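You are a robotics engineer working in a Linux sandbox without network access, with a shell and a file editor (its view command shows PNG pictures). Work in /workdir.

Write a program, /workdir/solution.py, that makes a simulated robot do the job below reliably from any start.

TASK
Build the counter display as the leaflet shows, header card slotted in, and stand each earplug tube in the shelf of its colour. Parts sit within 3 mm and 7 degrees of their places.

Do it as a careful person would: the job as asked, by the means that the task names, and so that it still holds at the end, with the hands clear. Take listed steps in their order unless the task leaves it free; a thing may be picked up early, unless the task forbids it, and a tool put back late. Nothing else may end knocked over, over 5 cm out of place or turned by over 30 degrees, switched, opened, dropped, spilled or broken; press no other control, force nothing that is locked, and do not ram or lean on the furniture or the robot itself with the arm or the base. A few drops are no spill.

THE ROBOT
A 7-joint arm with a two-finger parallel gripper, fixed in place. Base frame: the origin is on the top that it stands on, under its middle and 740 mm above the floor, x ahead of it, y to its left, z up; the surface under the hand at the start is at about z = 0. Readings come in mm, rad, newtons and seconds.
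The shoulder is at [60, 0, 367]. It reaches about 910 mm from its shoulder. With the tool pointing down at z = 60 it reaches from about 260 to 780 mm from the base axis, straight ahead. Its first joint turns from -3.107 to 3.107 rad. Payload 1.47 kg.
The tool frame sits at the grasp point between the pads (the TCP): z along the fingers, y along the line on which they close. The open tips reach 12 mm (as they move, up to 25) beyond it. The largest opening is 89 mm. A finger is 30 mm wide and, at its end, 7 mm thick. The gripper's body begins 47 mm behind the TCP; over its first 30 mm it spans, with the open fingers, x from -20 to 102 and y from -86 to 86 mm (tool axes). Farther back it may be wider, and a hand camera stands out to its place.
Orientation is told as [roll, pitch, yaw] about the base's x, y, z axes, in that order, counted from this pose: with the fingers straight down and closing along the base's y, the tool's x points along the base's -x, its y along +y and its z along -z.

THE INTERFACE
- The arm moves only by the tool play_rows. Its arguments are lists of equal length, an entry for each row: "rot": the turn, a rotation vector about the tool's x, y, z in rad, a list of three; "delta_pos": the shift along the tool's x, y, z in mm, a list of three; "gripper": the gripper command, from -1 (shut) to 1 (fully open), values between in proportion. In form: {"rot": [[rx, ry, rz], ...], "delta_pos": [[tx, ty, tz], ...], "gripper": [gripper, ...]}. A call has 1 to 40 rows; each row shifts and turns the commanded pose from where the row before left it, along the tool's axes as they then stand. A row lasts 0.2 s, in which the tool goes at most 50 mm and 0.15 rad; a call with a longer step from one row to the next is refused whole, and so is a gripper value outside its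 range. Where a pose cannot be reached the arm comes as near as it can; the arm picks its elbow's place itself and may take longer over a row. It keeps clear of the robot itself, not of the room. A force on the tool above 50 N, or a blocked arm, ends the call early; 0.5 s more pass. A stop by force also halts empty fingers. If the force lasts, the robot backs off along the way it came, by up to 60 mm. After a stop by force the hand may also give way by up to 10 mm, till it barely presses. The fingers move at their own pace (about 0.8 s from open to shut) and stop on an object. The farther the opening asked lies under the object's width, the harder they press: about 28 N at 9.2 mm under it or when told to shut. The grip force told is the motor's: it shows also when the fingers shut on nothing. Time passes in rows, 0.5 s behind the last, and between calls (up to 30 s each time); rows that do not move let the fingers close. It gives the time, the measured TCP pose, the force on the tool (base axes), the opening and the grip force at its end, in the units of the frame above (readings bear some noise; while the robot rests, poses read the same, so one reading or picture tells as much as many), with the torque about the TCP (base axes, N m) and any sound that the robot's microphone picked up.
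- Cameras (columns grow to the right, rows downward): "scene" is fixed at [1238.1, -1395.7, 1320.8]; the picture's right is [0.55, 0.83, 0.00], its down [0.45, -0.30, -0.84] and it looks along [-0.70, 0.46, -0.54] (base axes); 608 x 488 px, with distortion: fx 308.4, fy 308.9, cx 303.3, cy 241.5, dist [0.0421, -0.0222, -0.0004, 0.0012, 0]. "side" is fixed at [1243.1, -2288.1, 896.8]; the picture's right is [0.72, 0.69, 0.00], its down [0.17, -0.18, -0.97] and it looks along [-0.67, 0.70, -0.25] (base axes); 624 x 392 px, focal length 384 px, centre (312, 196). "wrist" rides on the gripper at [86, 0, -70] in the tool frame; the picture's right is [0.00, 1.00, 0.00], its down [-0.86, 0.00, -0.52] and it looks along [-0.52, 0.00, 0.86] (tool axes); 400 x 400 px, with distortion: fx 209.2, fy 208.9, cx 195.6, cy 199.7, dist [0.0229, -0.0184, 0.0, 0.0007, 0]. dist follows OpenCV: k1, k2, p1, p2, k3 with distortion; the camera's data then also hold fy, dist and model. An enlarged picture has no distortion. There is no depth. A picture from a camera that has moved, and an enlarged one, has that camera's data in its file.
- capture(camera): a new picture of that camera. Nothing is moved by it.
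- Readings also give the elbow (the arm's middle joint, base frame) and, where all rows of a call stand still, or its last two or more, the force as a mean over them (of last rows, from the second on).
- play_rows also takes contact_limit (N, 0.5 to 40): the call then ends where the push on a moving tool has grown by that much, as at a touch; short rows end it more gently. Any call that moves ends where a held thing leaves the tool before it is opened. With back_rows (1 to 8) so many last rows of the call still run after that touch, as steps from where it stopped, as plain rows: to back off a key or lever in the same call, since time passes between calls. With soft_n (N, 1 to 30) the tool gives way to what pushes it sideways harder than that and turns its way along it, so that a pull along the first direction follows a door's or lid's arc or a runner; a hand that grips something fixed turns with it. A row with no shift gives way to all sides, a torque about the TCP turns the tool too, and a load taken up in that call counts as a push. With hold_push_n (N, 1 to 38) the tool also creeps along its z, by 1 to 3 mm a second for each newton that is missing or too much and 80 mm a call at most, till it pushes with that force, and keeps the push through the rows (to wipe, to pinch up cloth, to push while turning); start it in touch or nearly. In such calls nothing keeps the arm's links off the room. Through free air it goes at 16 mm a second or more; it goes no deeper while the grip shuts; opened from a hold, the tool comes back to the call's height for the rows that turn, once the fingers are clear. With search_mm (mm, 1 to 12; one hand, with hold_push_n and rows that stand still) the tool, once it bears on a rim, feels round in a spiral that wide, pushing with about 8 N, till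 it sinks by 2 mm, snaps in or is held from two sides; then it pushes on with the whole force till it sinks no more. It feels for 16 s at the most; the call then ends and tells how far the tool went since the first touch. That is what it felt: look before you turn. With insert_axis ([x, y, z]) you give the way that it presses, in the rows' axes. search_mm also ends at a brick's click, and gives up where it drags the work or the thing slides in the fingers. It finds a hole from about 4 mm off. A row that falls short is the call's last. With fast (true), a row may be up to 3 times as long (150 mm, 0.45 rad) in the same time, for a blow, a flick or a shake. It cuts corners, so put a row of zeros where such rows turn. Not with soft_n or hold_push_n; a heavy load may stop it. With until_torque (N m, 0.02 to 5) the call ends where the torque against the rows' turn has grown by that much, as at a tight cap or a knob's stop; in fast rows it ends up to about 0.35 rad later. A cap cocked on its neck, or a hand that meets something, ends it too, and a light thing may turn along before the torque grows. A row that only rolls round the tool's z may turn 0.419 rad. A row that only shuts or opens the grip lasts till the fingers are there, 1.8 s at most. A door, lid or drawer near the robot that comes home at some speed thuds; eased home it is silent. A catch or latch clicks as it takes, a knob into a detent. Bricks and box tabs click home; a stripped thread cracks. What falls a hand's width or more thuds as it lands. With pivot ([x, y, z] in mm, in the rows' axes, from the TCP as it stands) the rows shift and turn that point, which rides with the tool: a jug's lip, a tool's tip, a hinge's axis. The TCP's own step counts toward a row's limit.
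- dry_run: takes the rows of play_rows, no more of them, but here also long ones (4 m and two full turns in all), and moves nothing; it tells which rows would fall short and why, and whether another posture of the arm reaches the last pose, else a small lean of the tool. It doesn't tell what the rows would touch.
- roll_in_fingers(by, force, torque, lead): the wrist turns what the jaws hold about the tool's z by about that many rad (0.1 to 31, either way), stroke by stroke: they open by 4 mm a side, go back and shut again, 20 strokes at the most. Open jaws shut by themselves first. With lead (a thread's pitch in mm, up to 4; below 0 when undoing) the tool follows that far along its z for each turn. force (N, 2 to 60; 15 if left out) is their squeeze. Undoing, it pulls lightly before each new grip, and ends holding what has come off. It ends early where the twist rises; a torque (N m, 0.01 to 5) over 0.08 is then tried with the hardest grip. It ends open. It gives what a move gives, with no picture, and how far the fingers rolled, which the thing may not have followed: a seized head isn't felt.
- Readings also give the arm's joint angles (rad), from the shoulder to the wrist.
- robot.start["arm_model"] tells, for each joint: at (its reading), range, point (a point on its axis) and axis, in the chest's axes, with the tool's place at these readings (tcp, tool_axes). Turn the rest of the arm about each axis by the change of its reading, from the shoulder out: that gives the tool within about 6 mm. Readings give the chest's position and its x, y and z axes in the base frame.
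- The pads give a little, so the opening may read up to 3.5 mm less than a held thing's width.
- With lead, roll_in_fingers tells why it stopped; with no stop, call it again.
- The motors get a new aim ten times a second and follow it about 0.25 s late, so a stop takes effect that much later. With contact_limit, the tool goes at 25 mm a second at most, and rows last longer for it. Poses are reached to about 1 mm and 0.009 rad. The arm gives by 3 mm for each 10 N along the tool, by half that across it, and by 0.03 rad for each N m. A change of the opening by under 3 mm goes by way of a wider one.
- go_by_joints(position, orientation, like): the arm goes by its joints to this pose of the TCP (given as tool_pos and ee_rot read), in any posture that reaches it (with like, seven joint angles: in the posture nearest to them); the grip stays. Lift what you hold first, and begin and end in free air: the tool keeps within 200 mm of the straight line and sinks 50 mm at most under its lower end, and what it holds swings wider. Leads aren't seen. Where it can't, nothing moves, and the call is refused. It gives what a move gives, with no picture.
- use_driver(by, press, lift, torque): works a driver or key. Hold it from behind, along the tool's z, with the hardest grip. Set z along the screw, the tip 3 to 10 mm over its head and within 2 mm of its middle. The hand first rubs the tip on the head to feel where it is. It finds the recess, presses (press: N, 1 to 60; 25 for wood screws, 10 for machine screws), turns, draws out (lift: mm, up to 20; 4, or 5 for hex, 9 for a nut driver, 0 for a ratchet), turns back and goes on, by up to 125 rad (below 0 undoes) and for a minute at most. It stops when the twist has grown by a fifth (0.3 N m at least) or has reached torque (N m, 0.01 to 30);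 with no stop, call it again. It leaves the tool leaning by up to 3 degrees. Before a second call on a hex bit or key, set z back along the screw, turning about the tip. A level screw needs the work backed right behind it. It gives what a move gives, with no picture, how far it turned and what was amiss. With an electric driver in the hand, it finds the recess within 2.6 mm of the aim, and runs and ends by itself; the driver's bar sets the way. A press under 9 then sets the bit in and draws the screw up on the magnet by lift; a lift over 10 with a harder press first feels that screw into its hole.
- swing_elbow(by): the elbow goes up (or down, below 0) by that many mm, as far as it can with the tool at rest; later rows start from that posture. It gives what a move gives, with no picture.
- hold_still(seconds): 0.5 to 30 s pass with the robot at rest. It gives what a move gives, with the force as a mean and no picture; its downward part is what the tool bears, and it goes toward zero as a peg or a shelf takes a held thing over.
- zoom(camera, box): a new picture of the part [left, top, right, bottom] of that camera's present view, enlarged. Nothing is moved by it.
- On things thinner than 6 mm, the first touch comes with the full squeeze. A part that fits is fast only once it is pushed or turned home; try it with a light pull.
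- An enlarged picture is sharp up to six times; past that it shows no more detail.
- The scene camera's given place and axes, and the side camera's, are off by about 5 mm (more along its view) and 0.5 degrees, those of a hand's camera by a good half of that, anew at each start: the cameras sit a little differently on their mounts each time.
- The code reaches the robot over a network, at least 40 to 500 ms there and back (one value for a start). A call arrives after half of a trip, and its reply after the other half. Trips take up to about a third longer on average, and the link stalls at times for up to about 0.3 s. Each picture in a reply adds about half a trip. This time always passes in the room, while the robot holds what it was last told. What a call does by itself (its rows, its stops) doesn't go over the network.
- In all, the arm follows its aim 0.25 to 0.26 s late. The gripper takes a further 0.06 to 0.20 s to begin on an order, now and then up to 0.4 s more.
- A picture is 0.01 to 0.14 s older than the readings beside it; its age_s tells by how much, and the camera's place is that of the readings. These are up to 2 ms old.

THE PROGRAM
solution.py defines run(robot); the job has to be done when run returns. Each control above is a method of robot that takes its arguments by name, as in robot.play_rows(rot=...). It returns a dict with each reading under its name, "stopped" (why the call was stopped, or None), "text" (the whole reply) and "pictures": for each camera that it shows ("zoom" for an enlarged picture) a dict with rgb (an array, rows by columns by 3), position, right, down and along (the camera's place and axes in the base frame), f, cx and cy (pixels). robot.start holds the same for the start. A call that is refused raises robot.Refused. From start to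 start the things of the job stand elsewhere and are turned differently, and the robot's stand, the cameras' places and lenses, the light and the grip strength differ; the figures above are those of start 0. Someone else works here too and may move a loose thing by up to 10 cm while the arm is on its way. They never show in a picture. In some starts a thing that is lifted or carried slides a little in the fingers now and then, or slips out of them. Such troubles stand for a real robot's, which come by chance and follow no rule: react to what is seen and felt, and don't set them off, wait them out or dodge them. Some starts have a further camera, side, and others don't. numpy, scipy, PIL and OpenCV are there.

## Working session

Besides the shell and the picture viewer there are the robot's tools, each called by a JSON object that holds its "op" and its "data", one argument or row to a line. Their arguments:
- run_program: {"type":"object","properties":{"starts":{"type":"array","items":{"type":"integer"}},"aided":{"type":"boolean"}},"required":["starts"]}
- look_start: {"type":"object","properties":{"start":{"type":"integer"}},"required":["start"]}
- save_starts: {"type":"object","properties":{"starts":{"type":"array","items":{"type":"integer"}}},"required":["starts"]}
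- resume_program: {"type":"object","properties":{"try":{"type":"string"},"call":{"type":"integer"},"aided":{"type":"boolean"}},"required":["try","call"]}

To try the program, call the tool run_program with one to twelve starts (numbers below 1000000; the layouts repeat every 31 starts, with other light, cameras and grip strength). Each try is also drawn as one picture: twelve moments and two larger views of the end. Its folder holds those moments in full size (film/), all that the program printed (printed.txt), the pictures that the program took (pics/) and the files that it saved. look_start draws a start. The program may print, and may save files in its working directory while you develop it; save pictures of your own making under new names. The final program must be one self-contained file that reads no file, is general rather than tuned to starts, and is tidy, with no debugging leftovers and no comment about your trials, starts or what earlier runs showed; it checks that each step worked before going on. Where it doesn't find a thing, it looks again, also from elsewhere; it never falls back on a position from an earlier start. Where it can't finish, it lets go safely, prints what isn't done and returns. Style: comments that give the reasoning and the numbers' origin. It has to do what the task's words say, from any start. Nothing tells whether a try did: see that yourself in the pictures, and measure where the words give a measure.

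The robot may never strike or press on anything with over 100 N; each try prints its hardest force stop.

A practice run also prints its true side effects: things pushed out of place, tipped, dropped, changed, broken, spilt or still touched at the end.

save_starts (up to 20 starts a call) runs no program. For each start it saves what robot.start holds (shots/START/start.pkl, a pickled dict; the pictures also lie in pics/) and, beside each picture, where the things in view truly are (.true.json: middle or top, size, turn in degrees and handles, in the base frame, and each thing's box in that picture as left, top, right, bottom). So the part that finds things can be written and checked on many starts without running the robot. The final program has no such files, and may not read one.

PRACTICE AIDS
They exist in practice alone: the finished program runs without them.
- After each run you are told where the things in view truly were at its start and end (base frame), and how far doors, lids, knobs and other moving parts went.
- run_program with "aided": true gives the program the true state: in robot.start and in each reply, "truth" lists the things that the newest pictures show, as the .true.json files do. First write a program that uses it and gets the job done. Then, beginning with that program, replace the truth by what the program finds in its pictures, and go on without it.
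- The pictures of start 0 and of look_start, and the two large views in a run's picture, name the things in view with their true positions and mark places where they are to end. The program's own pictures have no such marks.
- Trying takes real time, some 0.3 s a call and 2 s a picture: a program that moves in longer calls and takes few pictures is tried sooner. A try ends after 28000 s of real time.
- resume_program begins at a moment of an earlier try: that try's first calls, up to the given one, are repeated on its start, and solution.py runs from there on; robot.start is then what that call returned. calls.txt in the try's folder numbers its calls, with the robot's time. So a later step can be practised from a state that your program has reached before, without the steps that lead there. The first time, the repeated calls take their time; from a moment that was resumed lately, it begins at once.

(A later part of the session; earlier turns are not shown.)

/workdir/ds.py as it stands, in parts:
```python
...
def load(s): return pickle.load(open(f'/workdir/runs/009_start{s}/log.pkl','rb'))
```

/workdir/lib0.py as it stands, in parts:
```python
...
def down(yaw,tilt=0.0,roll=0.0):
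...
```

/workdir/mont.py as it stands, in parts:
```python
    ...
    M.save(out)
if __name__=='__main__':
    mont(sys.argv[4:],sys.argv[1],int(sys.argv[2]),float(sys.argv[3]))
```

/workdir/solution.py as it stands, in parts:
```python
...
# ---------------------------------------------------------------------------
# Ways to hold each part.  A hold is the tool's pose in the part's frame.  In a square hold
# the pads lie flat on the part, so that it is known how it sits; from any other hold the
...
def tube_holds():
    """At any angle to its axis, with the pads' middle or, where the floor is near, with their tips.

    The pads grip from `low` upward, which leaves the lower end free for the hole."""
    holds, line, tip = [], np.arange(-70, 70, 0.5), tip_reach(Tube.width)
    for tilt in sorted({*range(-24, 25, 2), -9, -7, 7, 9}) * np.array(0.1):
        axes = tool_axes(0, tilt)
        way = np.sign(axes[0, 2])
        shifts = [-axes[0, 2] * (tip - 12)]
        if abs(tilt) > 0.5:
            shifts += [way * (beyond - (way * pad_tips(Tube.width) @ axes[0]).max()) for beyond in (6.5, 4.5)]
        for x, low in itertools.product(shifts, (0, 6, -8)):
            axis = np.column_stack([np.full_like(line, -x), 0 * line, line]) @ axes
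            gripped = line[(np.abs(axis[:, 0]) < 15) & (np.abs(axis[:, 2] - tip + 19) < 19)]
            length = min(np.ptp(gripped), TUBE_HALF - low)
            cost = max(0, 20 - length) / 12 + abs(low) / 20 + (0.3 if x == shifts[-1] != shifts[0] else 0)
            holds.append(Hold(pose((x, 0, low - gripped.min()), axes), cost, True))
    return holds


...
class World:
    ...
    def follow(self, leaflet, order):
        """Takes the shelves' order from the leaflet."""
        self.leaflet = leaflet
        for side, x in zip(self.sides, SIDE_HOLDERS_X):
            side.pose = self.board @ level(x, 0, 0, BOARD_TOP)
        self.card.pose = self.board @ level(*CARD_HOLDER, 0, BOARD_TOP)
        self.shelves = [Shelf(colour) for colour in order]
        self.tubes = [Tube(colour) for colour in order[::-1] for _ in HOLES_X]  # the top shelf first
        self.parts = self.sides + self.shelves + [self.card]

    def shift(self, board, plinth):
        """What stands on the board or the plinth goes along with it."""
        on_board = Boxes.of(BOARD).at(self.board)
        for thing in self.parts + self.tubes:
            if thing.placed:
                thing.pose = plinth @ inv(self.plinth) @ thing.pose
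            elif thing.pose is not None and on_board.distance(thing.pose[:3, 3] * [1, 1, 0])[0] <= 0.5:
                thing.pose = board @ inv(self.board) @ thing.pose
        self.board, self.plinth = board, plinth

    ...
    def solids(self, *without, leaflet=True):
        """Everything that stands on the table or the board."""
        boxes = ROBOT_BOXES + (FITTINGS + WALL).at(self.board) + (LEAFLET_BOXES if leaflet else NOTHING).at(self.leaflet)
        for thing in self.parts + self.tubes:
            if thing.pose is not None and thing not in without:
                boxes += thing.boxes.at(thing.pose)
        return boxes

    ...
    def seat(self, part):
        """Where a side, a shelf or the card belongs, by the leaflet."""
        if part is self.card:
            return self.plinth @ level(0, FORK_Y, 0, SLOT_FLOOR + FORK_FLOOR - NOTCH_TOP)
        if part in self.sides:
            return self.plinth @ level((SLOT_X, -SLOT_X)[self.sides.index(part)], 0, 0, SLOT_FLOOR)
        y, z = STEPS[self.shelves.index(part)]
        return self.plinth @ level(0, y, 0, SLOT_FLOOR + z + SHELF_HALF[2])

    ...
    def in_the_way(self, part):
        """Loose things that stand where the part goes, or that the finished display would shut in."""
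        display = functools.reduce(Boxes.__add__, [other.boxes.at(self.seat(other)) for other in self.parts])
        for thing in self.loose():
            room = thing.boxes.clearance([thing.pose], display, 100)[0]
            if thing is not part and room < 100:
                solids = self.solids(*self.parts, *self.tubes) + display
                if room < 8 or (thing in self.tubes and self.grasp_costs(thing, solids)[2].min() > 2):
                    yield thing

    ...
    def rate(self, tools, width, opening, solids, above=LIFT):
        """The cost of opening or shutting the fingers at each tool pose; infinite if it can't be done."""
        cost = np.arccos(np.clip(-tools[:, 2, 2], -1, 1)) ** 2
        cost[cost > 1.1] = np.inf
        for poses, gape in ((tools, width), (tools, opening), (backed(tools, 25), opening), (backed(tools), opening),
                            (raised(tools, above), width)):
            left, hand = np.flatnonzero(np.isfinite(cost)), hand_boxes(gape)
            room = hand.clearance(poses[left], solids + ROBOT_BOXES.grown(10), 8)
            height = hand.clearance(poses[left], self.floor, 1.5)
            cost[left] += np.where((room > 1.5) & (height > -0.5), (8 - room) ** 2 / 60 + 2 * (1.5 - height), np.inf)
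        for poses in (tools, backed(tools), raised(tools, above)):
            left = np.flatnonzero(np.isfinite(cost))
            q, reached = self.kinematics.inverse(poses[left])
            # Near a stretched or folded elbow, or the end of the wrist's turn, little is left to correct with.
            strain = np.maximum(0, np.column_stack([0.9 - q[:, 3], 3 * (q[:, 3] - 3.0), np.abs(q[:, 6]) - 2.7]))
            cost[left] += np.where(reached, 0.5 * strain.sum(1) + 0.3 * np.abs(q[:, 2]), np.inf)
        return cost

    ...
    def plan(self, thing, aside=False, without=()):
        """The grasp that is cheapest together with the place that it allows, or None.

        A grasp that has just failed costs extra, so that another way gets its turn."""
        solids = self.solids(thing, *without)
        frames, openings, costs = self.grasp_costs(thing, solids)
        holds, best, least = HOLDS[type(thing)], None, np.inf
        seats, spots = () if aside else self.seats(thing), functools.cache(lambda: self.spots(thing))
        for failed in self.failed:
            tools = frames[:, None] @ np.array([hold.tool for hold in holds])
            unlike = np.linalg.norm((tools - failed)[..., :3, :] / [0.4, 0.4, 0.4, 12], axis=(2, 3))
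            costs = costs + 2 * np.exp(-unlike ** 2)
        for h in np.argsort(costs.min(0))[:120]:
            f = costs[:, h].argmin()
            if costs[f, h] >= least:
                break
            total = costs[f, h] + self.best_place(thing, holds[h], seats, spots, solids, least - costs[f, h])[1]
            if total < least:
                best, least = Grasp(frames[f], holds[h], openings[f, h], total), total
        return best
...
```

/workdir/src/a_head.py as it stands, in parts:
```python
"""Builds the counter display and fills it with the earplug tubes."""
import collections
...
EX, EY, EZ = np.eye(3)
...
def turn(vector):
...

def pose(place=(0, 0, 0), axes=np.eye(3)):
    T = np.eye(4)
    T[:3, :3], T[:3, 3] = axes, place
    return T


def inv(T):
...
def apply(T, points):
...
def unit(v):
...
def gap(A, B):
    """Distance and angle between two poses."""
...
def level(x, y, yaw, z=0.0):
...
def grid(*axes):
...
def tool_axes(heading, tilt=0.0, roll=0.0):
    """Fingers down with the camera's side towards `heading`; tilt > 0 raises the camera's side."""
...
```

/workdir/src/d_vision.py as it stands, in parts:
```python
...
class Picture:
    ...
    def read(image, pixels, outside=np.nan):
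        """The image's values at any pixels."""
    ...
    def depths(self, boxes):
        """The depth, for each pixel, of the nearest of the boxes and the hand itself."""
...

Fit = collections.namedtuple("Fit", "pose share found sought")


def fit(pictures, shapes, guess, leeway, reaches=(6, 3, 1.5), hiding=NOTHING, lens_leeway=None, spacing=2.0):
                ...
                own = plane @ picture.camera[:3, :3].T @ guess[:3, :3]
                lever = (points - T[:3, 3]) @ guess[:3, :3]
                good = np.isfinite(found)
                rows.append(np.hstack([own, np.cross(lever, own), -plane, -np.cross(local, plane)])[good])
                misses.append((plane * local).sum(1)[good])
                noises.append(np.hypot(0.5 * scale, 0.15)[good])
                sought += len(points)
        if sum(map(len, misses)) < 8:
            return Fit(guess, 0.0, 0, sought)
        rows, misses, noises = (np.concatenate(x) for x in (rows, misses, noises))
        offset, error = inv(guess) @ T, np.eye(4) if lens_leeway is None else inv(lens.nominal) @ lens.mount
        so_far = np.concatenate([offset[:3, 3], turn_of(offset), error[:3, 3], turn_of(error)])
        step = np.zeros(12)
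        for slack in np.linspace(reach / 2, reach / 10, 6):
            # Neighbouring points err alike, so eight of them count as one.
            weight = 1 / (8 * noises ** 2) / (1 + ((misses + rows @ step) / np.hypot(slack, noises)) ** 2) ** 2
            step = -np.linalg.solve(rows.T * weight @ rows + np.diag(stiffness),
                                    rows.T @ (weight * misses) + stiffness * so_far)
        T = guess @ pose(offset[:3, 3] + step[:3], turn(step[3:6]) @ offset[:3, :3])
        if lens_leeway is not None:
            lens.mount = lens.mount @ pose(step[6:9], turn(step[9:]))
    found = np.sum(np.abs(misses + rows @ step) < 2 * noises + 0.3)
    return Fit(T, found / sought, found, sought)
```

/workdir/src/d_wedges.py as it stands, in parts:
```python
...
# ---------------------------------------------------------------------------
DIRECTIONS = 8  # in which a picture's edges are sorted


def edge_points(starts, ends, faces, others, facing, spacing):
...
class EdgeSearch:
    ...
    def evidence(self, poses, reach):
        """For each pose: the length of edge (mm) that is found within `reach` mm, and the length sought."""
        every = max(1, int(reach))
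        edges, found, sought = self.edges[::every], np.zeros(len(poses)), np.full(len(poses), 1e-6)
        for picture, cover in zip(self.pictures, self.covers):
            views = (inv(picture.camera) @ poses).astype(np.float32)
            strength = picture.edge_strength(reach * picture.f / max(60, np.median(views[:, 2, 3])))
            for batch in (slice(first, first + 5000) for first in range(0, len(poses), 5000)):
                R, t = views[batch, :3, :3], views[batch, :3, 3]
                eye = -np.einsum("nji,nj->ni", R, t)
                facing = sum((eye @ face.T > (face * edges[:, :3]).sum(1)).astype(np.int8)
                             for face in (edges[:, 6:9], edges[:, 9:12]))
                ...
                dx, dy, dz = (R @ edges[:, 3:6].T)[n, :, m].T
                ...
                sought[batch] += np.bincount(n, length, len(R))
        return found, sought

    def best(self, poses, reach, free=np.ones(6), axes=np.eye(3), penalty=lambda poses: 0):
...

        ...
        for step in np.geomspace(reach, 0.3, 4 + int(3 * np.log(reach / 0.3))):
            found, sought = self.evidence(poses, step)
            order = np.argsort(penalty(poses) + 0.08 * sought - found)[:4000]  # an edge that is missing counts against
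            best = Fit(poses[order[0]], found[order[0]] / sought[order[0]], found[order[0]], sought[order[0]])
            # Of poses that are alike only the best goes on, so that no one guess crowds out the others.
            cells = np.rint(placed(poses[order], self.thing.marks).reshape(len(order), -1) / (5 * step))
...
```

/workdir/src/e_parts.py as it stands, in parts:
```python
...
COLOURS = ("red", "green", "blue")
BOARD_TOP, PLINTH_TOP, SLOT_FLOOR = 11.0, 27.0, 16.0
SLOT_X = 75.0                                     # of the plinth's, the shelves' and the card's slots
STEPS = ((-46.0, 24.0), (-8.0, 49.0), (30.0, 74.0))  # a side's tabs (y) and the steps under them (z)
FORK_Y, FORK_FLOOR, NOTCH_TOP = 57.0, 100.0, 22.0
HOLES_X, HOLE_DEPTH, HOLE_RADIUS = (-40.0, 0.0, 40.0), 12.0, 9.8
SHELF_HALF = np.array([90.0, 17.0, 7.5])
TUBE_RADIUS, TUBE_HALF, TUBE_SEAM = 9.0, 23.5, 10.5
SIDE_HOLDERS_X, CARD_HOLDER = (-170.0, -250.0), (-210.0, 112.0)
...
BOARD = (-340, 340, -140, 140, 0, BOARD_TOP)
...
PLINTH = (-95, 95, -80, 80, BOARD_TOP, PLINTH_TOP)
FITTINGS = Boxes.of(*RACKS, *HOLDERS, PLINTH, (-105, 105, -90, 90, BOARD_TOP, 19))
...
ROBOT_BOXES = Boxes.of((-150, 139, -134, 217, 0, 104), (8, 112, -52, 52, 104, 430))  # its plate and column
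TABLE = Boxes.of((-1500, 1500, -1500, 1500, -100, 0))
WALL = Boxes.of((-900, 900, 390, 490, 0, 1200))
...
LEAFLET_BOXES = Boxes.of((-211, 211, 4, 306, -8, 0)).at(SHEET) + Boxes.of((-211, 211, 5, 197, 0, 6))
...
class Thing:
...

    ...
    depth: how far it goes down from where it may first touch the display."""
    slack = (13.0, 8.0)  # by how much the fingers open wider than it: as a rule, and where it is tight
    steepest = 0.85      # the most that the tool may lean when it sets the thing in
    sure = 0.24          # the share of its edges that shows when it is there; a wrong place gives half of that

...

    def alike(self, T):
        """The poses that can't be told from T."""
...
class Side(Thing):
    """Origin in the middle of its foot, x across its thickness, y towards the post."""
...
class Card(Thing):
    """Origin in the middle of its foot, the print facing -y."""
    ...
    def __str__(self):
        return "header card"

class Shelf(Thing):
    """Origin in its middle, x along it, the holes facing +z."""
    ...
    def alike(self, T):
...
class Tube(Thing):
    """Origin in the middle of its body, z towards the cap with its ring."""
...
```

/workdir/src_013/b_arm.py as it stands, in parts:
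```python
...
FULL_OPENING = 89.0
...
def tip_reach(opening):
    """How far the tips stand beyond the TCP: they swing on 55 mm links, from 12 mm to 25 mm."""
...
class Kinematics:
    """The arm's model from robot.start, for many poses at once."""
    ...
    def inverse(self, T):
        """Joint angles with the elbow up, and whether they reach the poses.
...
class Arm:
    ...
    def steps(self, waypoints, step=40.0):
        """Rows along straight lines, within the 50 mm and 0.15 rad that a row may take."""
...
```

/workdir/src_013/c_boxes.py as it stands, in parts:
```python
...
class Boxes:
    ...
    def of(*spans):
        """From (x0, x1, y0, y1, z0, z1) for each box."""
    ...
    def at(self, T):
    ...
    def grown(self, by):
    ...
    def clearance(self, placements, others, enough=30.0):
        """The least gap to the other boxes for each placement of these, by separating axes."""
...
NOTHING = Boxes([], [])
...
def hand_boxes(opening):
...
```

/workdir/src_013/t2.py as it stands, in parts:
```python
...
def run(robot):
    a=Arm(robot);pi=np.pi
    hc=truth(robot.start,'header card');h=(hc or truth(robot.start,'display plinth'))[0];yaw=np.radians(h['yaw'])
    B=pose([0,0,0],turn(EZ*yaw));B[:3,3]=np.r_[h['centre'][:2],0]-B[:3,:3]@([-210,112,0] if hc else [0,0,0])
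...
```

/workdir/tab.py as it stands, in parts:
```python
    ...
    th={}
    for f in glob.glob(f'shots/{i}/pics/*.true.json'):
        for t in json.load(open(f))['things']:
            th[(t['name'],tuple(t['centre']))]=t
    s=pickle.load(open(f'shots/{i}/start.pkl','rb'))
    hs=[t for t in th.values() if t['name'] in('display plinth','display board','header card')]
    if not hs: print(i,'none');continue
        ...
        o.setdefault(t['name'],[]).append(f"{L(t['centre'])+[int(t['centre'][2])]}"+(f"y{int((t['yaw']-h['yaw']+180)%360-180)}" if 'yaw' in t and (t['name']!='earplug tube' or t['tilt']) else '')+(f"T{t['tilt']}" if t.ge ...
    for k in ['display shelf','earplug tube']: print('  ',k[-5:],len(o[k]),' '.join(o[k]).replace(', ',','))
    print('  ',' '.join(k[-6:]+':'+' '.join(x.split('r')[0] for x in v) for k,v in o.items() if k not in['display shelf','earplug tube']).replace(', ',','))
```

View /workdir/v/a.png

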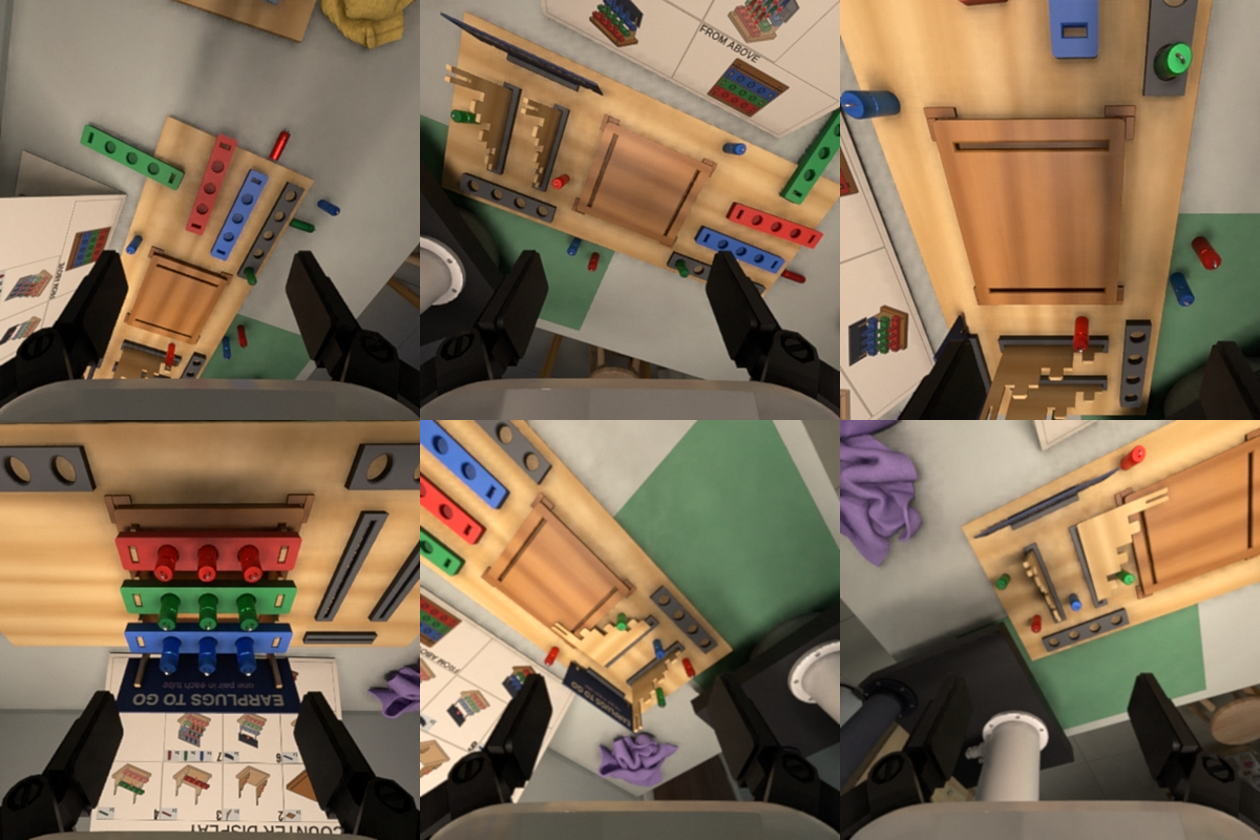

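```bash
cd /workdir && cat > src/g_plan.py <<'E'
# ---------------------------------------------------------------------------
# Ways to hold each part and to put it down.  A hold is the tool's pose in the part's frame.
# In a square hold the pads come down parallel to the part; from any other hold, in which
# the pads turn the part as they close, it is only put down again, somewhere handier.
# ---------------------------------------------------------------------------
Hold = collections.namedtuple("Hold", "tool width square")
Holds = collections.namedtuple("Holds", "tools costs width span")  # span: the width that open fingers must clear
SLACKS = (13.0, 8.0)  # by how much the fingers open wider than that: as a rule, and where it is tight


def pad_tips(width):
    return np.array([(x, y, tip_reach(width)) for x in (-15, 15) for y in (-width / 2, width / 2)])


def squared(tool, middle):
    """What becomes of a hold when the pads close; `middle` is a point midway between the gripped faces."""
    grip, closing = apply(tool, (0, 0, 18)), tool[:3, 1]
    k = np.abs(closing).argmax()
    grip[k] = middle[k]
    return pose(grip, turning(closing, np.eye(3)[k] * np.sign(closing[k])) @ tool[:3, :3]) @ pose((0, 0, -18))


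def on_face(face, width, x, tilt, depth, roll=0.0):
    """The tool comes down on a face and closes along its y; the higher finger gets `depth` below it."""
    axes = tool_axes(0, tilt, roll)
    tips = pad_tips(width) @ axes.T
    higher = max(tips[0::2, 2].min(), tips[1::2, 2].min())
    return face @ pose((x - tips[:, 0].mean(), -tips[:, 1].mean(), -depth - higher), axes)


def face_holds(kind, faces, width, xs, tilts, depths, rolls=(0.0,), cost=0.0):
    """Those of all combinations in which only the pads touch the part.  Deep and central ones are best."""
    options = list(itertools.product(faces, xs, tilts, depths, rolls))
    tools = np.array([on_face(face, width, *rest) for face, *rest in options])
    costs = np.array([cost + (x / 40) ** 2 + ((depths[0] - depth) / 6) ** 2 + abs(roll) for _, x, _, depth, roll in options])
    span = width + 2.0 * any(rolls)
    free = np.min([hand_boxes(span + slack).clearance(tools, kind.boxes, 3) for slack in SLACKS], 0) > 0.9
    return Holds(tools[free], costs[free], width, span)


def face(middle, normal, along):
    return pose(middle, np.column_stack([along, np.cross(normal, along), normal]))


def tube_holds(skew=0.0):
    """At any angle to its axis, with the pads' middle or, where the floor is near, with their tips.

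    The pads grip from `low` upward, which leaves the lower end free for the hole."""
    tools, costs, line, tip = [], [], np.arange(-70, 70, 0.5), tip_reach(18)
    for tilt in sorted({*range(-24, 25, 2), -9, -7, 7, 9}) * np.array(0.1):
        axes = tool_axes(0, tilt)
        way = np.sign(axes[0, 2])
        shifts = [] if skew else [-axes[0, 2] * (tip - 12)]
        if abs(tilt) > 0.5:
            shifts += [way * (beyond - (way * pad_tips(18) @ axes[0]).max()) for beyond in (6.5, 4.5)]
        for (i, x), low, angle in itertools.product(enumerate(shifts), (0, 6, -8), {skew, -skew}):
            axis = np.column_stack([np.full_like(line, -x), 0 * line, line]) @ axes
            gripped = line[(np.abs(axis[:, 0]) < 15) & (np.abs(axis[:, 2] - tip + 19) < 19)]
            length = min(np.ptp(gripped), TUBE_HALF - low)
            grip = pose((0, 0, low + length / 2))
            tools.append(grip @ pose(axes=turn(EX * angle)) @ inv(grip) @ pose((x, 0, low - gripped.min()), axes))
            costs.append(max(0, 20 - length) / 12 + abs(low) / 20 + 0.3 * (0 < i == len(shifts) - 1) + (3 + 2 * skew) * bool(skew))
    return Holds(np.array(tools), np.array(costs), 18.0, 18 / np.cos(skew) + 30 * np.tan(skew))


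TILTS = (0, 0.15, -0.15, 0.3, -0.3, 0.45, -0.45, 0.6, -0.6, 0.8, -0.8)
STEEP = (0, 0.35, -0.35, 0.6, -0.6, 0.8, -0.8, 0.95, -0.95)
SHELF_TOP, SHELF_BOTTOM = (face(way * SHELF_HALF * EZ, way * EZ, EX) for way in (1, -1))
SHELF_EDGES = [face(way * SHELF_HALF * EY, way * EY, EX) for way in (1, -1)]
POSTS, POSTS_WITH_TAB, CARD_FACES = (
    [face(np.add(middle, way * half * normal), way * normal, heading * along) for way in (1, -1) for heading in (-1, 1)]
    for middle, half, normal, along in (((0, 57, 104), 2.5, EX, EZ), ((0, 43.5, 72), 2.5, EX, EZ), ((0, 0, 40), 1.5, EY, EX)))
CARD_ENDS = [face((95 * way, 0, 46), way * EX, heading * EZ) for way in (1, -1) for heading in (1, -1)]
HOLDS = {
    # A side is taken over its top step, above its centre of mass, with the camera looking along the steps.
    # If it has fallen flat, it is taken across its post, aslant, so that it can be stood up.
    Side: [face_holds(Side, [face((0, 17, 74), EZ, -EY)], 5, (0, -8), (0, 0.15, -0.15, 0.3, 0.45, -0.45, 0.7), (18, 14)),
           face_holds(Side, POSTS, 16, (0, 6, -6), STEEP, (9, 5), cost=2),
           face_holds(Side, POSTS_WITH_TAB, 43, (0, 4, -4), STEEP, (9, 5), cost=2)],
    # A card that has fallen flat is taken across its height, stood on end in its holder, and taken by that end.
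    Card: [face_holds(Card, [face((0, 0, 80), EZ, way * EX) for way in (1, -1)], 3, (0, 45, -45), TILTS, (24,)),
           face_holds(Card, CARD_ENDS, 3, (0, 20, -20), STEEP, (30,), cost=2),
           face_holds(Card, CARD_FACES, 80, (0, 25, -25), STEEP, (7, 3.2), cost=2)],
    Shelf: [face_holds(Shelf, [SHELF_TOP], 34, (0, 22, -22, 45, -45, 66, -66), TILTS, (12, 9, 6, 3)),
            face_holds(Shelf, [SHELF_BOTTOM], 34, (0, 30, -30, 60, -60), STEEP, (13, 8), cost=2),
            face_holds(Shelf, SHELF_EDGES, 15, (0, 30, -30, 60, -60), TILTS[:7], (20, 12), cost=2),
            face_holds(Shelf, [SHELF_TOP, SHELF_BOTTOM], 34, (0, 30, -30, 60, -60), TILTS[:9], (9, 6, 3),
                       (0.1, -0.1, 0.2, -0.2, 0.28, -0.28, 0.4, -0.4), cost=3)],
    Tube: [tube_holds(), tube_holds(0.3), tube_holds(0.55)]}

# A way to put a thing down: its poses in the board's frame, the height of what bears it, what it costs to get
# on from there, the hold that has to be free for that, and how near to its full depth it has to get.
Lie = collections.namedtuple("Lie", "poses height cost onward within")
OPEN_SPOTS = ((BOARD_TOP, grid([-300, -210, 150, 185, 220, 255, 290], np.arange(-55, 111, 33)).reshape(-1, 2)),
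              (0.0, [(x, -185) for x in range(-100, 301, 50)]))


def lies(kind, axes, cost, onward=None, spots=OPEN_SPOTS, yaws=np.arange(12) * np.pi / 6, sunk=0.0):
    corners = kind.corners @ axes.T
    under = pose(-np.append((corners.min(0) + corners.max(0))[:2] / 2, corners[:, 2].min() + sunk), axes)
    return [Lie(np.array([level(x, y, yaw, height) @ under for x, y in places for yaw in yaws]), height, cost, onward,
                sunk / 2 or np.inf) for height, places in spots]


def both_ways(make):
    return make(1) + make(-1)


LIES = {
    Side: both_ways(lambda way: lies(Side, turn(-way * EY * np.pi / 2), 6, Hold(on_face(POSTS[1 - way], 16, 0, 0.8, 5), 16, True),
                                     OPEN_SPOTS + ((PLINTH_TOP, [(x, 0) for x in (-25, 0, 25)]),))),
    Card: both_ways(lambda way: lies(Card, turn(way * EY * np.pi / 2), 5, None, [(23.0, [CARD_HOLDER])], (np.pi / 2, -np.pi / 2), 12)),
    # A shelf on its edge is let go at a slant, so that it drops flat.  One on its face is turned over by way of its end.
    Shelf: lies(Shelf, np.eye(3), 0) + lies(Shelf, turn(EX * np.pi), 12, Hold(on_face(SHELF_BOTTOM, 34, 0, 0.8, 13), 34, True))
    + both_ways(lambda way: lies(Shelf, turn(way * EX * 0.6), 4)
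                + lies(Shelf, turn(way * EY * np.pi / 2), 5, Hold(on_face(SHELF_TOP, 34, 0, way * 0.8, 12), 34, True))),
    Tube: lies(Tube, np.eye(3), 0) + both_ways(lambda way: lies(
        Tube, turn(way * EY * np.pi / 2), 5, Hold(pose((-22 * way, 0, 22), tool_axes(0, 0.7 * way)), 18, True)))}

# ---------------------------------------------------------------------------
# What stands where, and which grasps and places are free
# ---------------------------------------------------------------------------
BACK_OFF, LIFT = 55.0, 35.0  # from a grasp along the fingers, which clears every part; straight up
PUTTING_DOWN = 4.0           # the cost of a second grasp, where a tool that leans by 1 rad costs 1
Grasp = collections.namedtuple("Grasp", "frame approach hold opening cost")
Place = collections.namedtuple("Place", "pose final within")


def backed(tools, by=BACK_OFF):
    return tools @ pose((0, 0, -by))


def raised(tools, by):
    return pose((0, 0, by)) @ tools


class World:
    def __init__(self, kinematics, board):
        self.kinematics, self.board, self.plinth = kinematics, board, board
        self.leaflet = board @ level(0, 175, 0)  # it stands behind the board; this does until it has been seen
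        self.sides, self.shelves, self.tubes, self.parts = [Side(), Side()], [], [], []
        self.card = Card()
        self.failed = []  # the tool's poses in grasps and insertions that came to nothing

    def follow(self, leaflet, order):
        """Takes the shelves' order from the leaflet."""
        self.leaflet = leaflet
        for thing, T in zip(self.sides + [self.card], self.holders(self.sides[0]) + self.holders(self.card)):
            thing.pose = T
        self.shelves = [Shelf(colour) for colour in order]
        self.tubes = [Tube(colour) for colour in order[::-1] for _ in HOLES_X]  # the top shelf first
        self.parts = self.sides + self.shelves + [self.card]

    def holders(self, plate):
        """How the sides or the card stand in the holders that are fixed to the board."""
        places = [CARD_HOLDER] if plate is self.card else [(x, 0) for x in SIDE_HOLDERS_X]
        return [self.board @ level(*place, 0, BOARD_TOP) for place in places]

    def shift(self, board, plinth):
        """What stands on the board or the plinth goes along with it."""
        for thing in self.parts + self.tubes:
            if thing.placed:
                thing.pose = plinth @ inv(self.plinth) @ thing.pose
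            elif thing.pose is not None and self.height_at(thing.pose[:3, 3]):
                thing.pose = board @ inv(self.board) @ thing.pose
        self.board, self.plinth = board, plinth

    def height_at(self, point):
        """Of the table, the board or the plinth."""
        x, y, _ = np.abs(apply(inv(self.board), point))
        return max([0.0] + [box[5] for box in (BOARD, PLINTH) if x < box[1] and y < box[3]])

    @property
    def floor(self):
        return TABLE + Boxes.of(BOARD).at(self.board)

    def solids(self, *without, leaflet=True):
        """Everything that stands on the table or the board."""
        boxes = ROBOT_BOXES + (FITTINGS + WALL).at(self.board) + (LEAFLET_BOXES if leaflet else NOTHING).at(self.leaflet)
        for thing in self.parts + self.tubes:
            if thing.pose is not None and thing not in without:
                boxes += thing.boxes.at(thing.pose)
        return boxes

    def hiding(self, *without, leaflet=True):
        return self.solids(*without, leaflet=leaflet) + Boxes.of(BOARD).at(self.board)

    def resting(self, thing, T):
        """The nearest pose in which the thing rests squarely on what is under it."""
        middle, T = apply(T, thing.marks.mean(0)), thing.alike(T)[0]
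        k = np.abs(T[2, :3]).argmax()
        T = pose(middle, turning(T[:3, k] * np.sign(T[2, k]), EZ) @ T[:3, :3]) @ pose(-thing.marks.mean(0))
        return raised(T, self.height_at(middle) - apply(T, thing.corners)[:, 2].min())

    def match(self, search, guesses, reach):
        """The pose that fits the edges best; one that rests squarely unless it fits clearly worse."""
        free = search.best(guesses, reach)
        square = search.best(self.resting(search.thing, free.pose), reach + 2, FLAT)
        return square if square.score > 0.88 * free.score else free

    def seat(self, part):
        """Where a side, a shelf or the card belongs, by the leaflet."""
        if part is self.card:
            return self.plinth @ level(0, FORK_Y, 0, SLOT_FLOOR + FORK_FLOOR - NOTCH_TOP)
        if part in self.sides:
            return self.plinth @ level((SLOT_X, -SLOT_X)[self.sides.index(part)], 0, 0, SLOT_FLOOR)
        y, z = STEPS[self.shelves.index(part)]
        return self.plinth @ level(0, y, 0, SLOT_FLOOR + z + SHELF_HALF[2])

    def seats(self, thing):
        """All free poses in which the thing is in its place, and what each costs."""
        if thing in self.tubes:
            shelf = next(shelf for shelf in self.shelves if shelf.colour == thing.colour)
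            seats = [shelf.pose @ pose((x, 0, SHELF_HALF[2] - HOLE_DEPTH + TUBE_HALF)) for x in HOLES_X]
        else:
            seats = [self.seat(part) for part in (self.sides if thing in self.sides else [thing])]
        others = [other.pose for other in self.parts + self.tubes
                  if type(other) is type(thing) and other is not thing and other.pose is not None]
        seats = np.reshape([thing.alike(seat) for seat in seats if all(gap(seat, T)[0] > 15 for T in others)], (-1, 4, 4))
        # The farther slot is filled first, which leaves the easier one for whatever happens to the second side.
        far = np.linalg.norm(seats[:, :2, 3], axis=1)
        return seats, (far.max(initial=0) - far) / 50 * (thing in self.sides)

    def loose(self):
        return [thing for thing in self.shelves + self.tubes if not thing.placed and thing.pose is not None]

    def in_the_way(self, part):
        """Loose things that stand where the part goes, or that the finished display would shut in."""
        display = functools.reduce(Boxes.__add__, [other.boxes.at(self.seat(other)) for other in self.parts])
        for thing in self.loose():
            room = thing.boxes.clearance([thing.pose], display, 100)[0]
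            if thing is not part and room < 100:
                solids = self.solids(*self.parts, *self.tubes) + display
                if room < 8 or (thing in self.tubes and self.grasp_costs(thing, HOLDS[Tube][0], solids)[1].min() > 2):
                    yield thing

    def spots(self, thing, ways):
        """For each way to put the thing down, the best free poses and what each costs."""
        solids, spots = self.hiding(thing), []
        for lie in ways:
            poses, taller = self.board @ lie.poses, solids.corners()[..., 2].max(1) > lie.height + 0.5
            room = thing.boxes.clearance(poses, Boxes(solids.poses[taller], solids.halves[taller]), 60)
            costs = lie.cost + ((np.linalg.norm(poses[:, :2, 3], axis=1) - 520) / 250) ** 2 + (60 - room) / 30
            poses, costs = poses[room > 18], costs[room > 18]
            if lie.onward:
                costs += self.rate(poses @ lie.onward.tool, lie.onward.width, lie.onward.width + SLACKS[0], self.solids(thing)) / 2
            best = np.argsort(costs)[:min(100, np.isfinite(costs).sum())]
            spots.append((lie, poses[best], costs[best] + PUTTING_DOWN))
        return spots

    def rate(self, tools, width, opening, solids, above=LIFT, steepest=1.05):
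        """The cost of opening or shutting the fingers at each tool pose; infinite if it can't be done.

        A pose that has failed before costs extra, so that another way gets its turn."""
        cost = np.arccos(np.clip(-tools[:, 2, 2], -1, 1)) ** 2
        cost[cost > steepest ** 2] = np.inf
        for failed in self.failed:
            cost += 2 * np.exp(-(((tools - failed)[:, :3] / [0.4, 0.4, 0.4, 12]) ** 2).sum((1, 2)))
        for poses, gape in ((tools, width), (tools, opening), (backed(tools, 25), opening), (backed(tools), opening),
                            (raised(tools, above), width)):
            if len(left := np.flatnonzero(np.isfinite(cost))):
                hand = hand_boxes(min(gape, FULL_OPENING))
                room = hand.clearance(poses[left], solids + ROBOT_BOXES.grown(10), 8)
                height = hand.clearance(poses[left], self.floor, 1.5)
                cost[left] += np.where((room > 1.5) & (height > -0.5), (8 - room) ** 2 / 60 + 2 * (1.5 - height), np.inf)
        for poses in (tools, backed(tools), raised(tools, above)):
            if len(left := np.flatnonzero(np.isfinite(cost))):
                q, reached = self.kinematics.inverse(poses[left])
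                # Near a stretched or folded elbow, or the end of the wrist's turn, little is left to correct with.
                strain = np.maximum(0, np.column_stack([0.9 - q[:, 3], 3 * (q[:, 3] - 3.0), np.abs(q[:, 6]) - 2.7]))
                cost[left] += np.where(reached, 0.5 * strain.sum(1) + 0.3 * np.abs(q[:, 2]), np.inf)
        return cost

    def best_place(self, thing, hold, seats, spots, solids, limit=np.inf):
        """The cheapest place for a thing in this hold and its cost, or None if none is under the limit."""
        opening, best = hold.width + SLACKS[-1], None
        if hold.square and seats:
            tools = seats[0] @ hold.tool
            costs = self.rate(tools, hold.width, opening, solids, thing.depth + 25, thing.steepest)
            costs += seats[1] + 1.5 * (1 - tools[:, 2, 2] ** 2)
            if costs.min(initial=np.inf) < limit:
                best, limit = Place(seats[0][costs.argmin()], True, thing.seated_within), costs.min()
        for lie, poses, prices in spots() if limit > PUTTING_DOWN else ():
            for drop in (0, 4, 8):  # the fingers may reach below the thing
                cheap = prices + drop / 4 < limit
                costs = self.rate(raised(poses[cheap], drop) @ hold.tool, hold.width, opening, solids) + prices[cheap] + drop / 4
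                if costs.min(initial=np.inf) < limit:
                    best, limit = Place(raised(poses[cheap][costs.argmin()], drop), False, lie.within), costs.min()
                    break
        return best, limit

    def grasp_costs(self, thing, holds, solids):
        """The best opening and the cost for each of the thing's frames and each hold."""
        frames, openings = thing.alike(thing.pose), np.minimum(holds.span + np.array(SLACKS), FULL_OPENING)
        tools = (frames[:, None] @ holds.tools).reshape(-1, 4, 4)
        costs = np.array([self.rate(tools, holds.width, opening, solids) + 0.4 * i for i, opening in enumerate(openings)])
        costs = costs.reshape(len(openings), len(frames), -1) + holds.costs
        return openings[costs.argmin(0)], costs.min(0)

    def plan(self, thing, aside=False, without=()):
        """The grasp that is cheapest together with the place that it allows, or None."""
        solids, frames, best, least = self.solids(thing, *without), thing.alike(thing.pose), None, np.inf
        seats, spots = None if aside else self.seats(thing), functools.cache(lambda: self.spots(thing, LIES[type(thing)]))
        for holds in HOLDS[type(thing)]:
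            square = holds.span == holds.width
            if holds.costs.min() + PUTTING_DOWN * (not square) >= least:
                continue
            openings, costs = self.grasp_costs(thing, holds, solids)
            for h in np.argsort(costs.min(0))[:120]:
                f, tool = costs[:, h].argmin(), holds.tools[h]
                if costs[f, h] >= least:
                    break
                hold = Hold(tool if square else squared(tool, np.zeros(3)), holds.width, square)
                place, cost = self.best_place(thing, hold, seats, spots, solids, least - costs[f, h])
                if place:
                    least = costs[f, h] + cost
                    best = Grasp(frames[f], tool, hold, openings[f, h], least)
        return best


E
python3 - <<'E'
import re
p='/workdir/src/a_head.py';s=open(p).read()
s=s.replace('''def pose(place=(0, 0, 0)''','''def turning(start, end):
    """The shortest turn from one direction to another."""
    axis = np.cross(start, end)
    return turn(unit(axis) * np.arctan2(np.linalg.norm(axis), start @ end))


def pose(place=(0, 0, 0)''')
open(p,'w').write(s)
p='/workdir/src/d_vision.py';s=open(p).read()
s=s.replace('''Fit = collections.namedtuple("Fit", "pose share found sought")
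''','''class Fit(collections.namedtuple("Fit", "pose found sought")):
    """A pose, with how much of the thing's edges was found there and how much was sought."""

    @property
    def share(self):
        return self.found / np.maximum(self.sought, 1e-6)

    @property
    def score(self):
        return self.found - 0.08 * self.sought  # an edge that is missing counts against
''').replace("Fit(guess, 0.0, 0, sought)","Fit(guess, 0, sought)").replace("Fit(T, found / sought, found, sought)","Fit(T, found, sought)")
open(p,'w').write(s)
p='/workdir/src/d_wedges.py';s=open(p).read()
s=s.replace('''DIRECTIONS = 8  # in which a picture's edges are sorted
''','''DIRECTIONS = 8             # in which a picture's edges are sorted
FLAT = (1, 1, 0, 0, 0, 1)  # the freedom of a thing that slides on the table
''').replace('''"""For each pose: the length of edge (mm) that is found within `reach` mm, and the length sought."""''','''"""For all poses at once: the length of edge (mm) that is found within `reach` mm, and the length sought."""''')
s=s.replace("np.full(len(poses), 1e-6)","np.zeros(len(poses))").replace("        return found, sought\n","        return Fit(poses, found, sought)\n")
s=s.replace('''            found, sought = self.evidence(poses, step)
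            order = np.argsort(penalty(poses) + 0.08 * sought - found)[:4000]  # an edge that is missing counts against
            best = Fit(poses[order[0]], found[order[0]] / sought[order[0]], found[order[0]], sought[order[0]])
''','''            fits = self.evidence(poses, step)
            order = np.argsort(penalty(poses) - fits.score)[:4000]
            best = Fit(*(field[order[0]] for field in fits))
''')
open(p,'w').write(s)
p='/workdir/src/e_parts.py';s=open(p).read()
s=s.replace('''    slack = (13.0, 8.0)  # by how much the fingers open wider than it: as a rule, and where it is tight
    steepest = 0.85      # the most that the tool may lean when it sets the thing in
    sure = 0.24          # the share''','''    steepest = 0.85  # the most that the tool may lean when it sets the thing in
    sure = 0.24      # the share''')
open(p,'w').write(s)
E
cat > feas.py <<'E'
from dev import *
import json
def world(i):
    th={}
    for f in glob.glob(f'shots/{i}/pics/*.true.json'):
        for t in json.load(open(f))['things']: th[(t['name'],tuple(t['centre']))]=t
    th=list(th.values());s=pickle.load(open(f'shots/{i}/start.pkl','rb'))
    h=[t for t in th if t['name'] in('display plinth','display board','header card')][0]
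    B=level(0,0,np.radians(h['yaw']));B[:2,3]=np.array(h['centre'][:2])-(B[:2,:2]@([-210,112] if h['name']=='header card' else [0,0]))
    l=[t for t in th if t['name']=='display leaflet']
    L=level(*l[0]['centre'][:2],np.radians(l[0]['yaw']))@level(0,-77,0) if l else B@level(-20,190,0)
    w=World(Kinematics(s),B);w.follow(L,COLOURS)
    sh=[t for t in th if t['name']=='display shelf'];tu=[t for t in th if t['name']=='earplug tube']
    for S,t in zip(w.shelves,sh):
        S.pose=level(*t['centre'][:2],np.radians(t['yaw']),t['centre'][2]-.5*(t['centre'][2] in(8,19)));a=np.radians(t.get('tilt',0))
        if a>0:
            opts=[S.pose@pose(axes=turn(e*a*g)) for g in(1,-1) for e in((EX,) if a>.2 else (EY,))]
            S.pose=max(opts,key=lambda T:S.boxes.clearance([T],w.floor+w.solids(*w.shelves))[0])
    for S,t in zip(w.tubes,tu):
        a=np.radians(t.get('tilt',0));S.pose=level(*t['centre'][:2],np.radians(t['yaw']),t['centre'][2])
        if a>1.5: S.pose=S.pose@pose(axes=turn(EY*a*np.random.choice([1,-1])))
        elif a>0: S.pose=pose(S.pose[:3,3],B[:3,:3]@turn(-EX*a))
        S.pose=S.pose@pose((0,0,-3.5))
    return w
def desc(w,T):
    return f"{np.round(apply(inv(w.board),T[:3,3])).astype(int)} l{np.arccos(min(1,-T[2,2])):.2f}".replace('  ',' ').replace('  ',' ')
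def chain(w,th,lim=1.2,n=4):
    o=[]
    for k in range(n):
        t0=time.time();g=w.plan(th)
        if g is None: o.append(f'NONE {th} {np.round(apply(inv(w.board),th.pose[:3,3]))}');return o,False
        pl,c=w.best_place(th,g.hold,w.seats(th),lambda:w.spots(th,LIES[type(th)]),w.solids(th))
        if g.cost>lim: o.append(f"{th} {desc(w,g.frame@g.approach)} c{g.cost:.1f} o{g.opening:.0f}>{'F' if pl.final else 'S'} {desc(w,pl.pose@g.hold.tool)} {time.time()-t0:.0f}s")
        th.pose=pl.pose if pl.final or np.isfinite(pl.within) else w.resting(th,pl.pose)
        if pl.final:
            th.placed=True
            if th in w.tubes: th.pose=pose(th.pose[:3,3],w.board[:3,:3])
            return o,True
    return o+['LOOP'],False
if __name__=='__main__':
  for i in [int(a) for a in sys.argv[1:]] or range(31):
    np.random.seed(i);w=world(i);o=[];t0=time.time()
    for th in w.parts+w.tubes:
        if th.pose is None: continue
        x,ok=chain(w,th,3.5);o+=x
        if not ok: th.pose=w.seats(th)[0][0];th.placed=True
    print(i,round(time.time()-t0),' | '.join(o),flush=True)
E
cat > t.py <<'E'
from dev import *
for k,v in HOLDS.items(): print(k.__name__,[(len(h.tools),h.width,round(h.span,1)) for h in v])
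for k,v in LIES.items():
  for l in v:
    T=l.poses[0]
    print(k.__name__,len(l.poses),l.height,l.cost,l.within,T[2,:4],None if l.onward is None else ((T@l.onward.tool)[2,[0,2,3]]))
E
python3 t.py
```

```text
Side [(11, 5, 5.0), (128, 16, 16.0), (44, 43, 43.0)]
Card [(62, 3, 3.0), (108, 3, 3.0), (200, 80, 80.0)]
Shelf [(300, 34, 34.0), (82, 34, 34.0), (140, 15, 15.0), (1940, 34, 36.0)]
Tube [(231, 18.0, np.float64(18.0)), (288, 18.0, np.float64(28.1)), (288, 18.0, np.float64(39.5))]
Side 504 11.0 6 inf [ 1.   0.   0.  13.5] [ 0.72 -0.7  39.17]
Side 108 0.0 6 inf [1.  0.  0.  2.5] [ 0.72 -0.7  28.17]
Side 36 27.0 6 inf [ 1.   0.   0.  29.5] [ 0.72 -0.7  55.17]
Side 504 11.0 6 inf [-1.   0.   0.  13.5] [ 0.72 -0.7  39.17]
Side 108 0.0 6 inf [-1.   0.   0.   2.5] [ 0.72 -0.7  28.17]
Side 36 27.0 6 inf [-1.   0.   0.  29.5] [ 0.72 -0.7  55.17]
Card 2 23.0 5 6.0 [ -1.   0.   0. 106.] None
Card 2 23.0 5 6.0 [  1.   0.   0. 106.] None
Shelf 504 11.0 0 inf [ 0.   0.   1.  18.5] None
Shelf 108 0.0 0 inf [0.  0.  1.  7.5] None
Shelf 504 11.0 12 inf [ 0.   0.  -1.  18.5] [ 0.72 -0.7  40.77]
Shelf 108 0.0 12 inf [ 0.   0.  -1.   7.5] [ 0.72 -0.7  29.77]
Shelf 504 11.0 4 inf [ 0.    0.56  0.83 26.79] None
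Shelf 108 0.0 4 inf [ 0.    0.56  0.83 15.79] None
Shelf 504 11.0 5 inf [ -1.   0.   0. 101.] [ -0.7   -0.72 118.51]
Shelf 108 0.0 5 inf [-1.  0.  0. 90.] [ -0.7   -0.72 107.51]
Shelf 504 11.0 4 inf [ 0.   -0.56  0.83 26.79] None
Shelf 108 0.0 4 inf [ 0.   -0.56  0.83 15.79] None
Shelf 504 11.0 5 inf [  1.   0.   0. 101.] [  0.7   -0.72 118.51]
Shelf 108 0.0 5 inf [ 1.  0.  0. 90.] [  0.7   -0.72 107.51]
Tube 504 11.0 0 inf [ 0.   0.   1.  34.5] None
Tube 108 0.0 0 inf [ 0.   0.   1.  23.5] None
Tube 504 11.0 5 inf [-1.  0.  0. 20.] [-0.76 -0.64 42.  ]
Tube 108 0.0 5 inf [-1.  0.  0.  9.] [-0.76 -0.64 31.  ]
Tube 504 11.0 5 inf [ 1.  0.  0. 20.] [ 0.76 -0.64 42.  ]
Tube 108 0.0 5 inf [1. 0. 0. 9.] [ 0.76 -0.64 31.  ]
```

```bash
cd /workdir && sed -i 's/\[(23.0, \[CARD_HOLDER\])\], (np.pi \/ 2, -np.pi \/ 2), 12)/[(23.0, [CARD_HOLDER])], (0, np.pi), 12)/' src/g_plan.py && (timeout 560 python3 feas.py $(seq 0 2 30) > v/f0.txt & timeout 560 python3 feas.py $(seq 1 2 29) > v/f1.txt; wait; sort -n v/f0.txt v/f1.txt)
```

```text
0 21 green tube [ -90 -169 32] l0.57 c6.3 o31>S [185 -45 46] l1.00 2s
1 27 blue shelf [ 372 -161 36] l0.65 c12.8 o49>S [ 96 -185 37] l0.60 5s
2 23 
3 29 red shelf [374 -71 36] l0.50 c9.2 o49>S [ 143 -185 32] l0.30 5s | blue tube [ -16 -166 29] l0.97 c4.4 o31>F [-35 11 139] l0.60 2s | green tube [308 170 31] l0.43 c11.2 o31>S [185 13 42] l0.43 4s
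4 21 
5 22 green shelf [356 16 37] l0.49 c8.8 o49>S [ 139 -185 31] l0.45 4s
6 28 green shelf [ 11 149 35] l0.14 c8.2 o49>S [255 110 37] l0.00 3s
7 25 blue tube [370 -46 32] l0.57 c9.5 o41>S [196 -42 46] l1.00 4s | green tube [ 238 -168 30] l0.87 c5.0 o31>F [-35 -28 112] l0.70 2s
8 20 
9 17 
10 14 
11 32 green tube [372 -64 31] l0.97 c4.3 o31>F [-24 -24 112] l0.60 2s | green tube [ 341 -178 32] l0.57 c5.8 o31>S [275 66 46] l1.00 2s | red tube [-109 171 43] l0.36 c6.4 o31>S [274 66 52] l0.90 3s
12 22 
13 27 blue tube [369 36 30] l0.03 c9.8 o31>S [192 -1 41] l0.03 4s | blue tube [195 -7 41] l0.87 c3.8 o31>F [-35 10 137] l0.70 2s
14 23 green tube [372 -3 30] l0.03 c9.7 o31>S [185 -3 41] l0.03 4s
15 18 
16 26 
17 21 blue tube [291 169 34] l0.57 c7.1 o31>S [197 -43 42] l1.00 3s
18 34 green tube [ 233 -171 32] l0.57 c5.9 o31>S [196 -42 46] l1.00 3s | red tube [ 267 -214 32] l0.57 c6.3 o31>S [196 -42 46] l1.00 3s
19 38 red tube [ 4 115 59] l0.20 c4.1 o31>S [252 77 59] l0.20 3s
20 29 
21 28 
22 25 
23 29 
24 29 
25 29 blue tube [-301 172 34] l0.57 c7.7 o31>S [206 98 42] l1.00 3s
26 31 green tube [367 39 30] l0.03 c9.7 o31>S [185 -3 41] l0.03 4s
27 21 blue tube [226 168 32] l0.23 c10.5 o31>S [185 2 43] l0.23 4s
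28 31 green tube [ 244 -167 32] l0.57 c5.9 o31>S [196 -42 46] l1.00 2s
29 32 red tube [-48 178 36] l0.20 c5.6 o31>S [185 -32 54] l0.90 3s
30 21 green tube [371 -69 29] l0.97 c3.6 o26>F [ 5 -27 114] l0.60 3s
```

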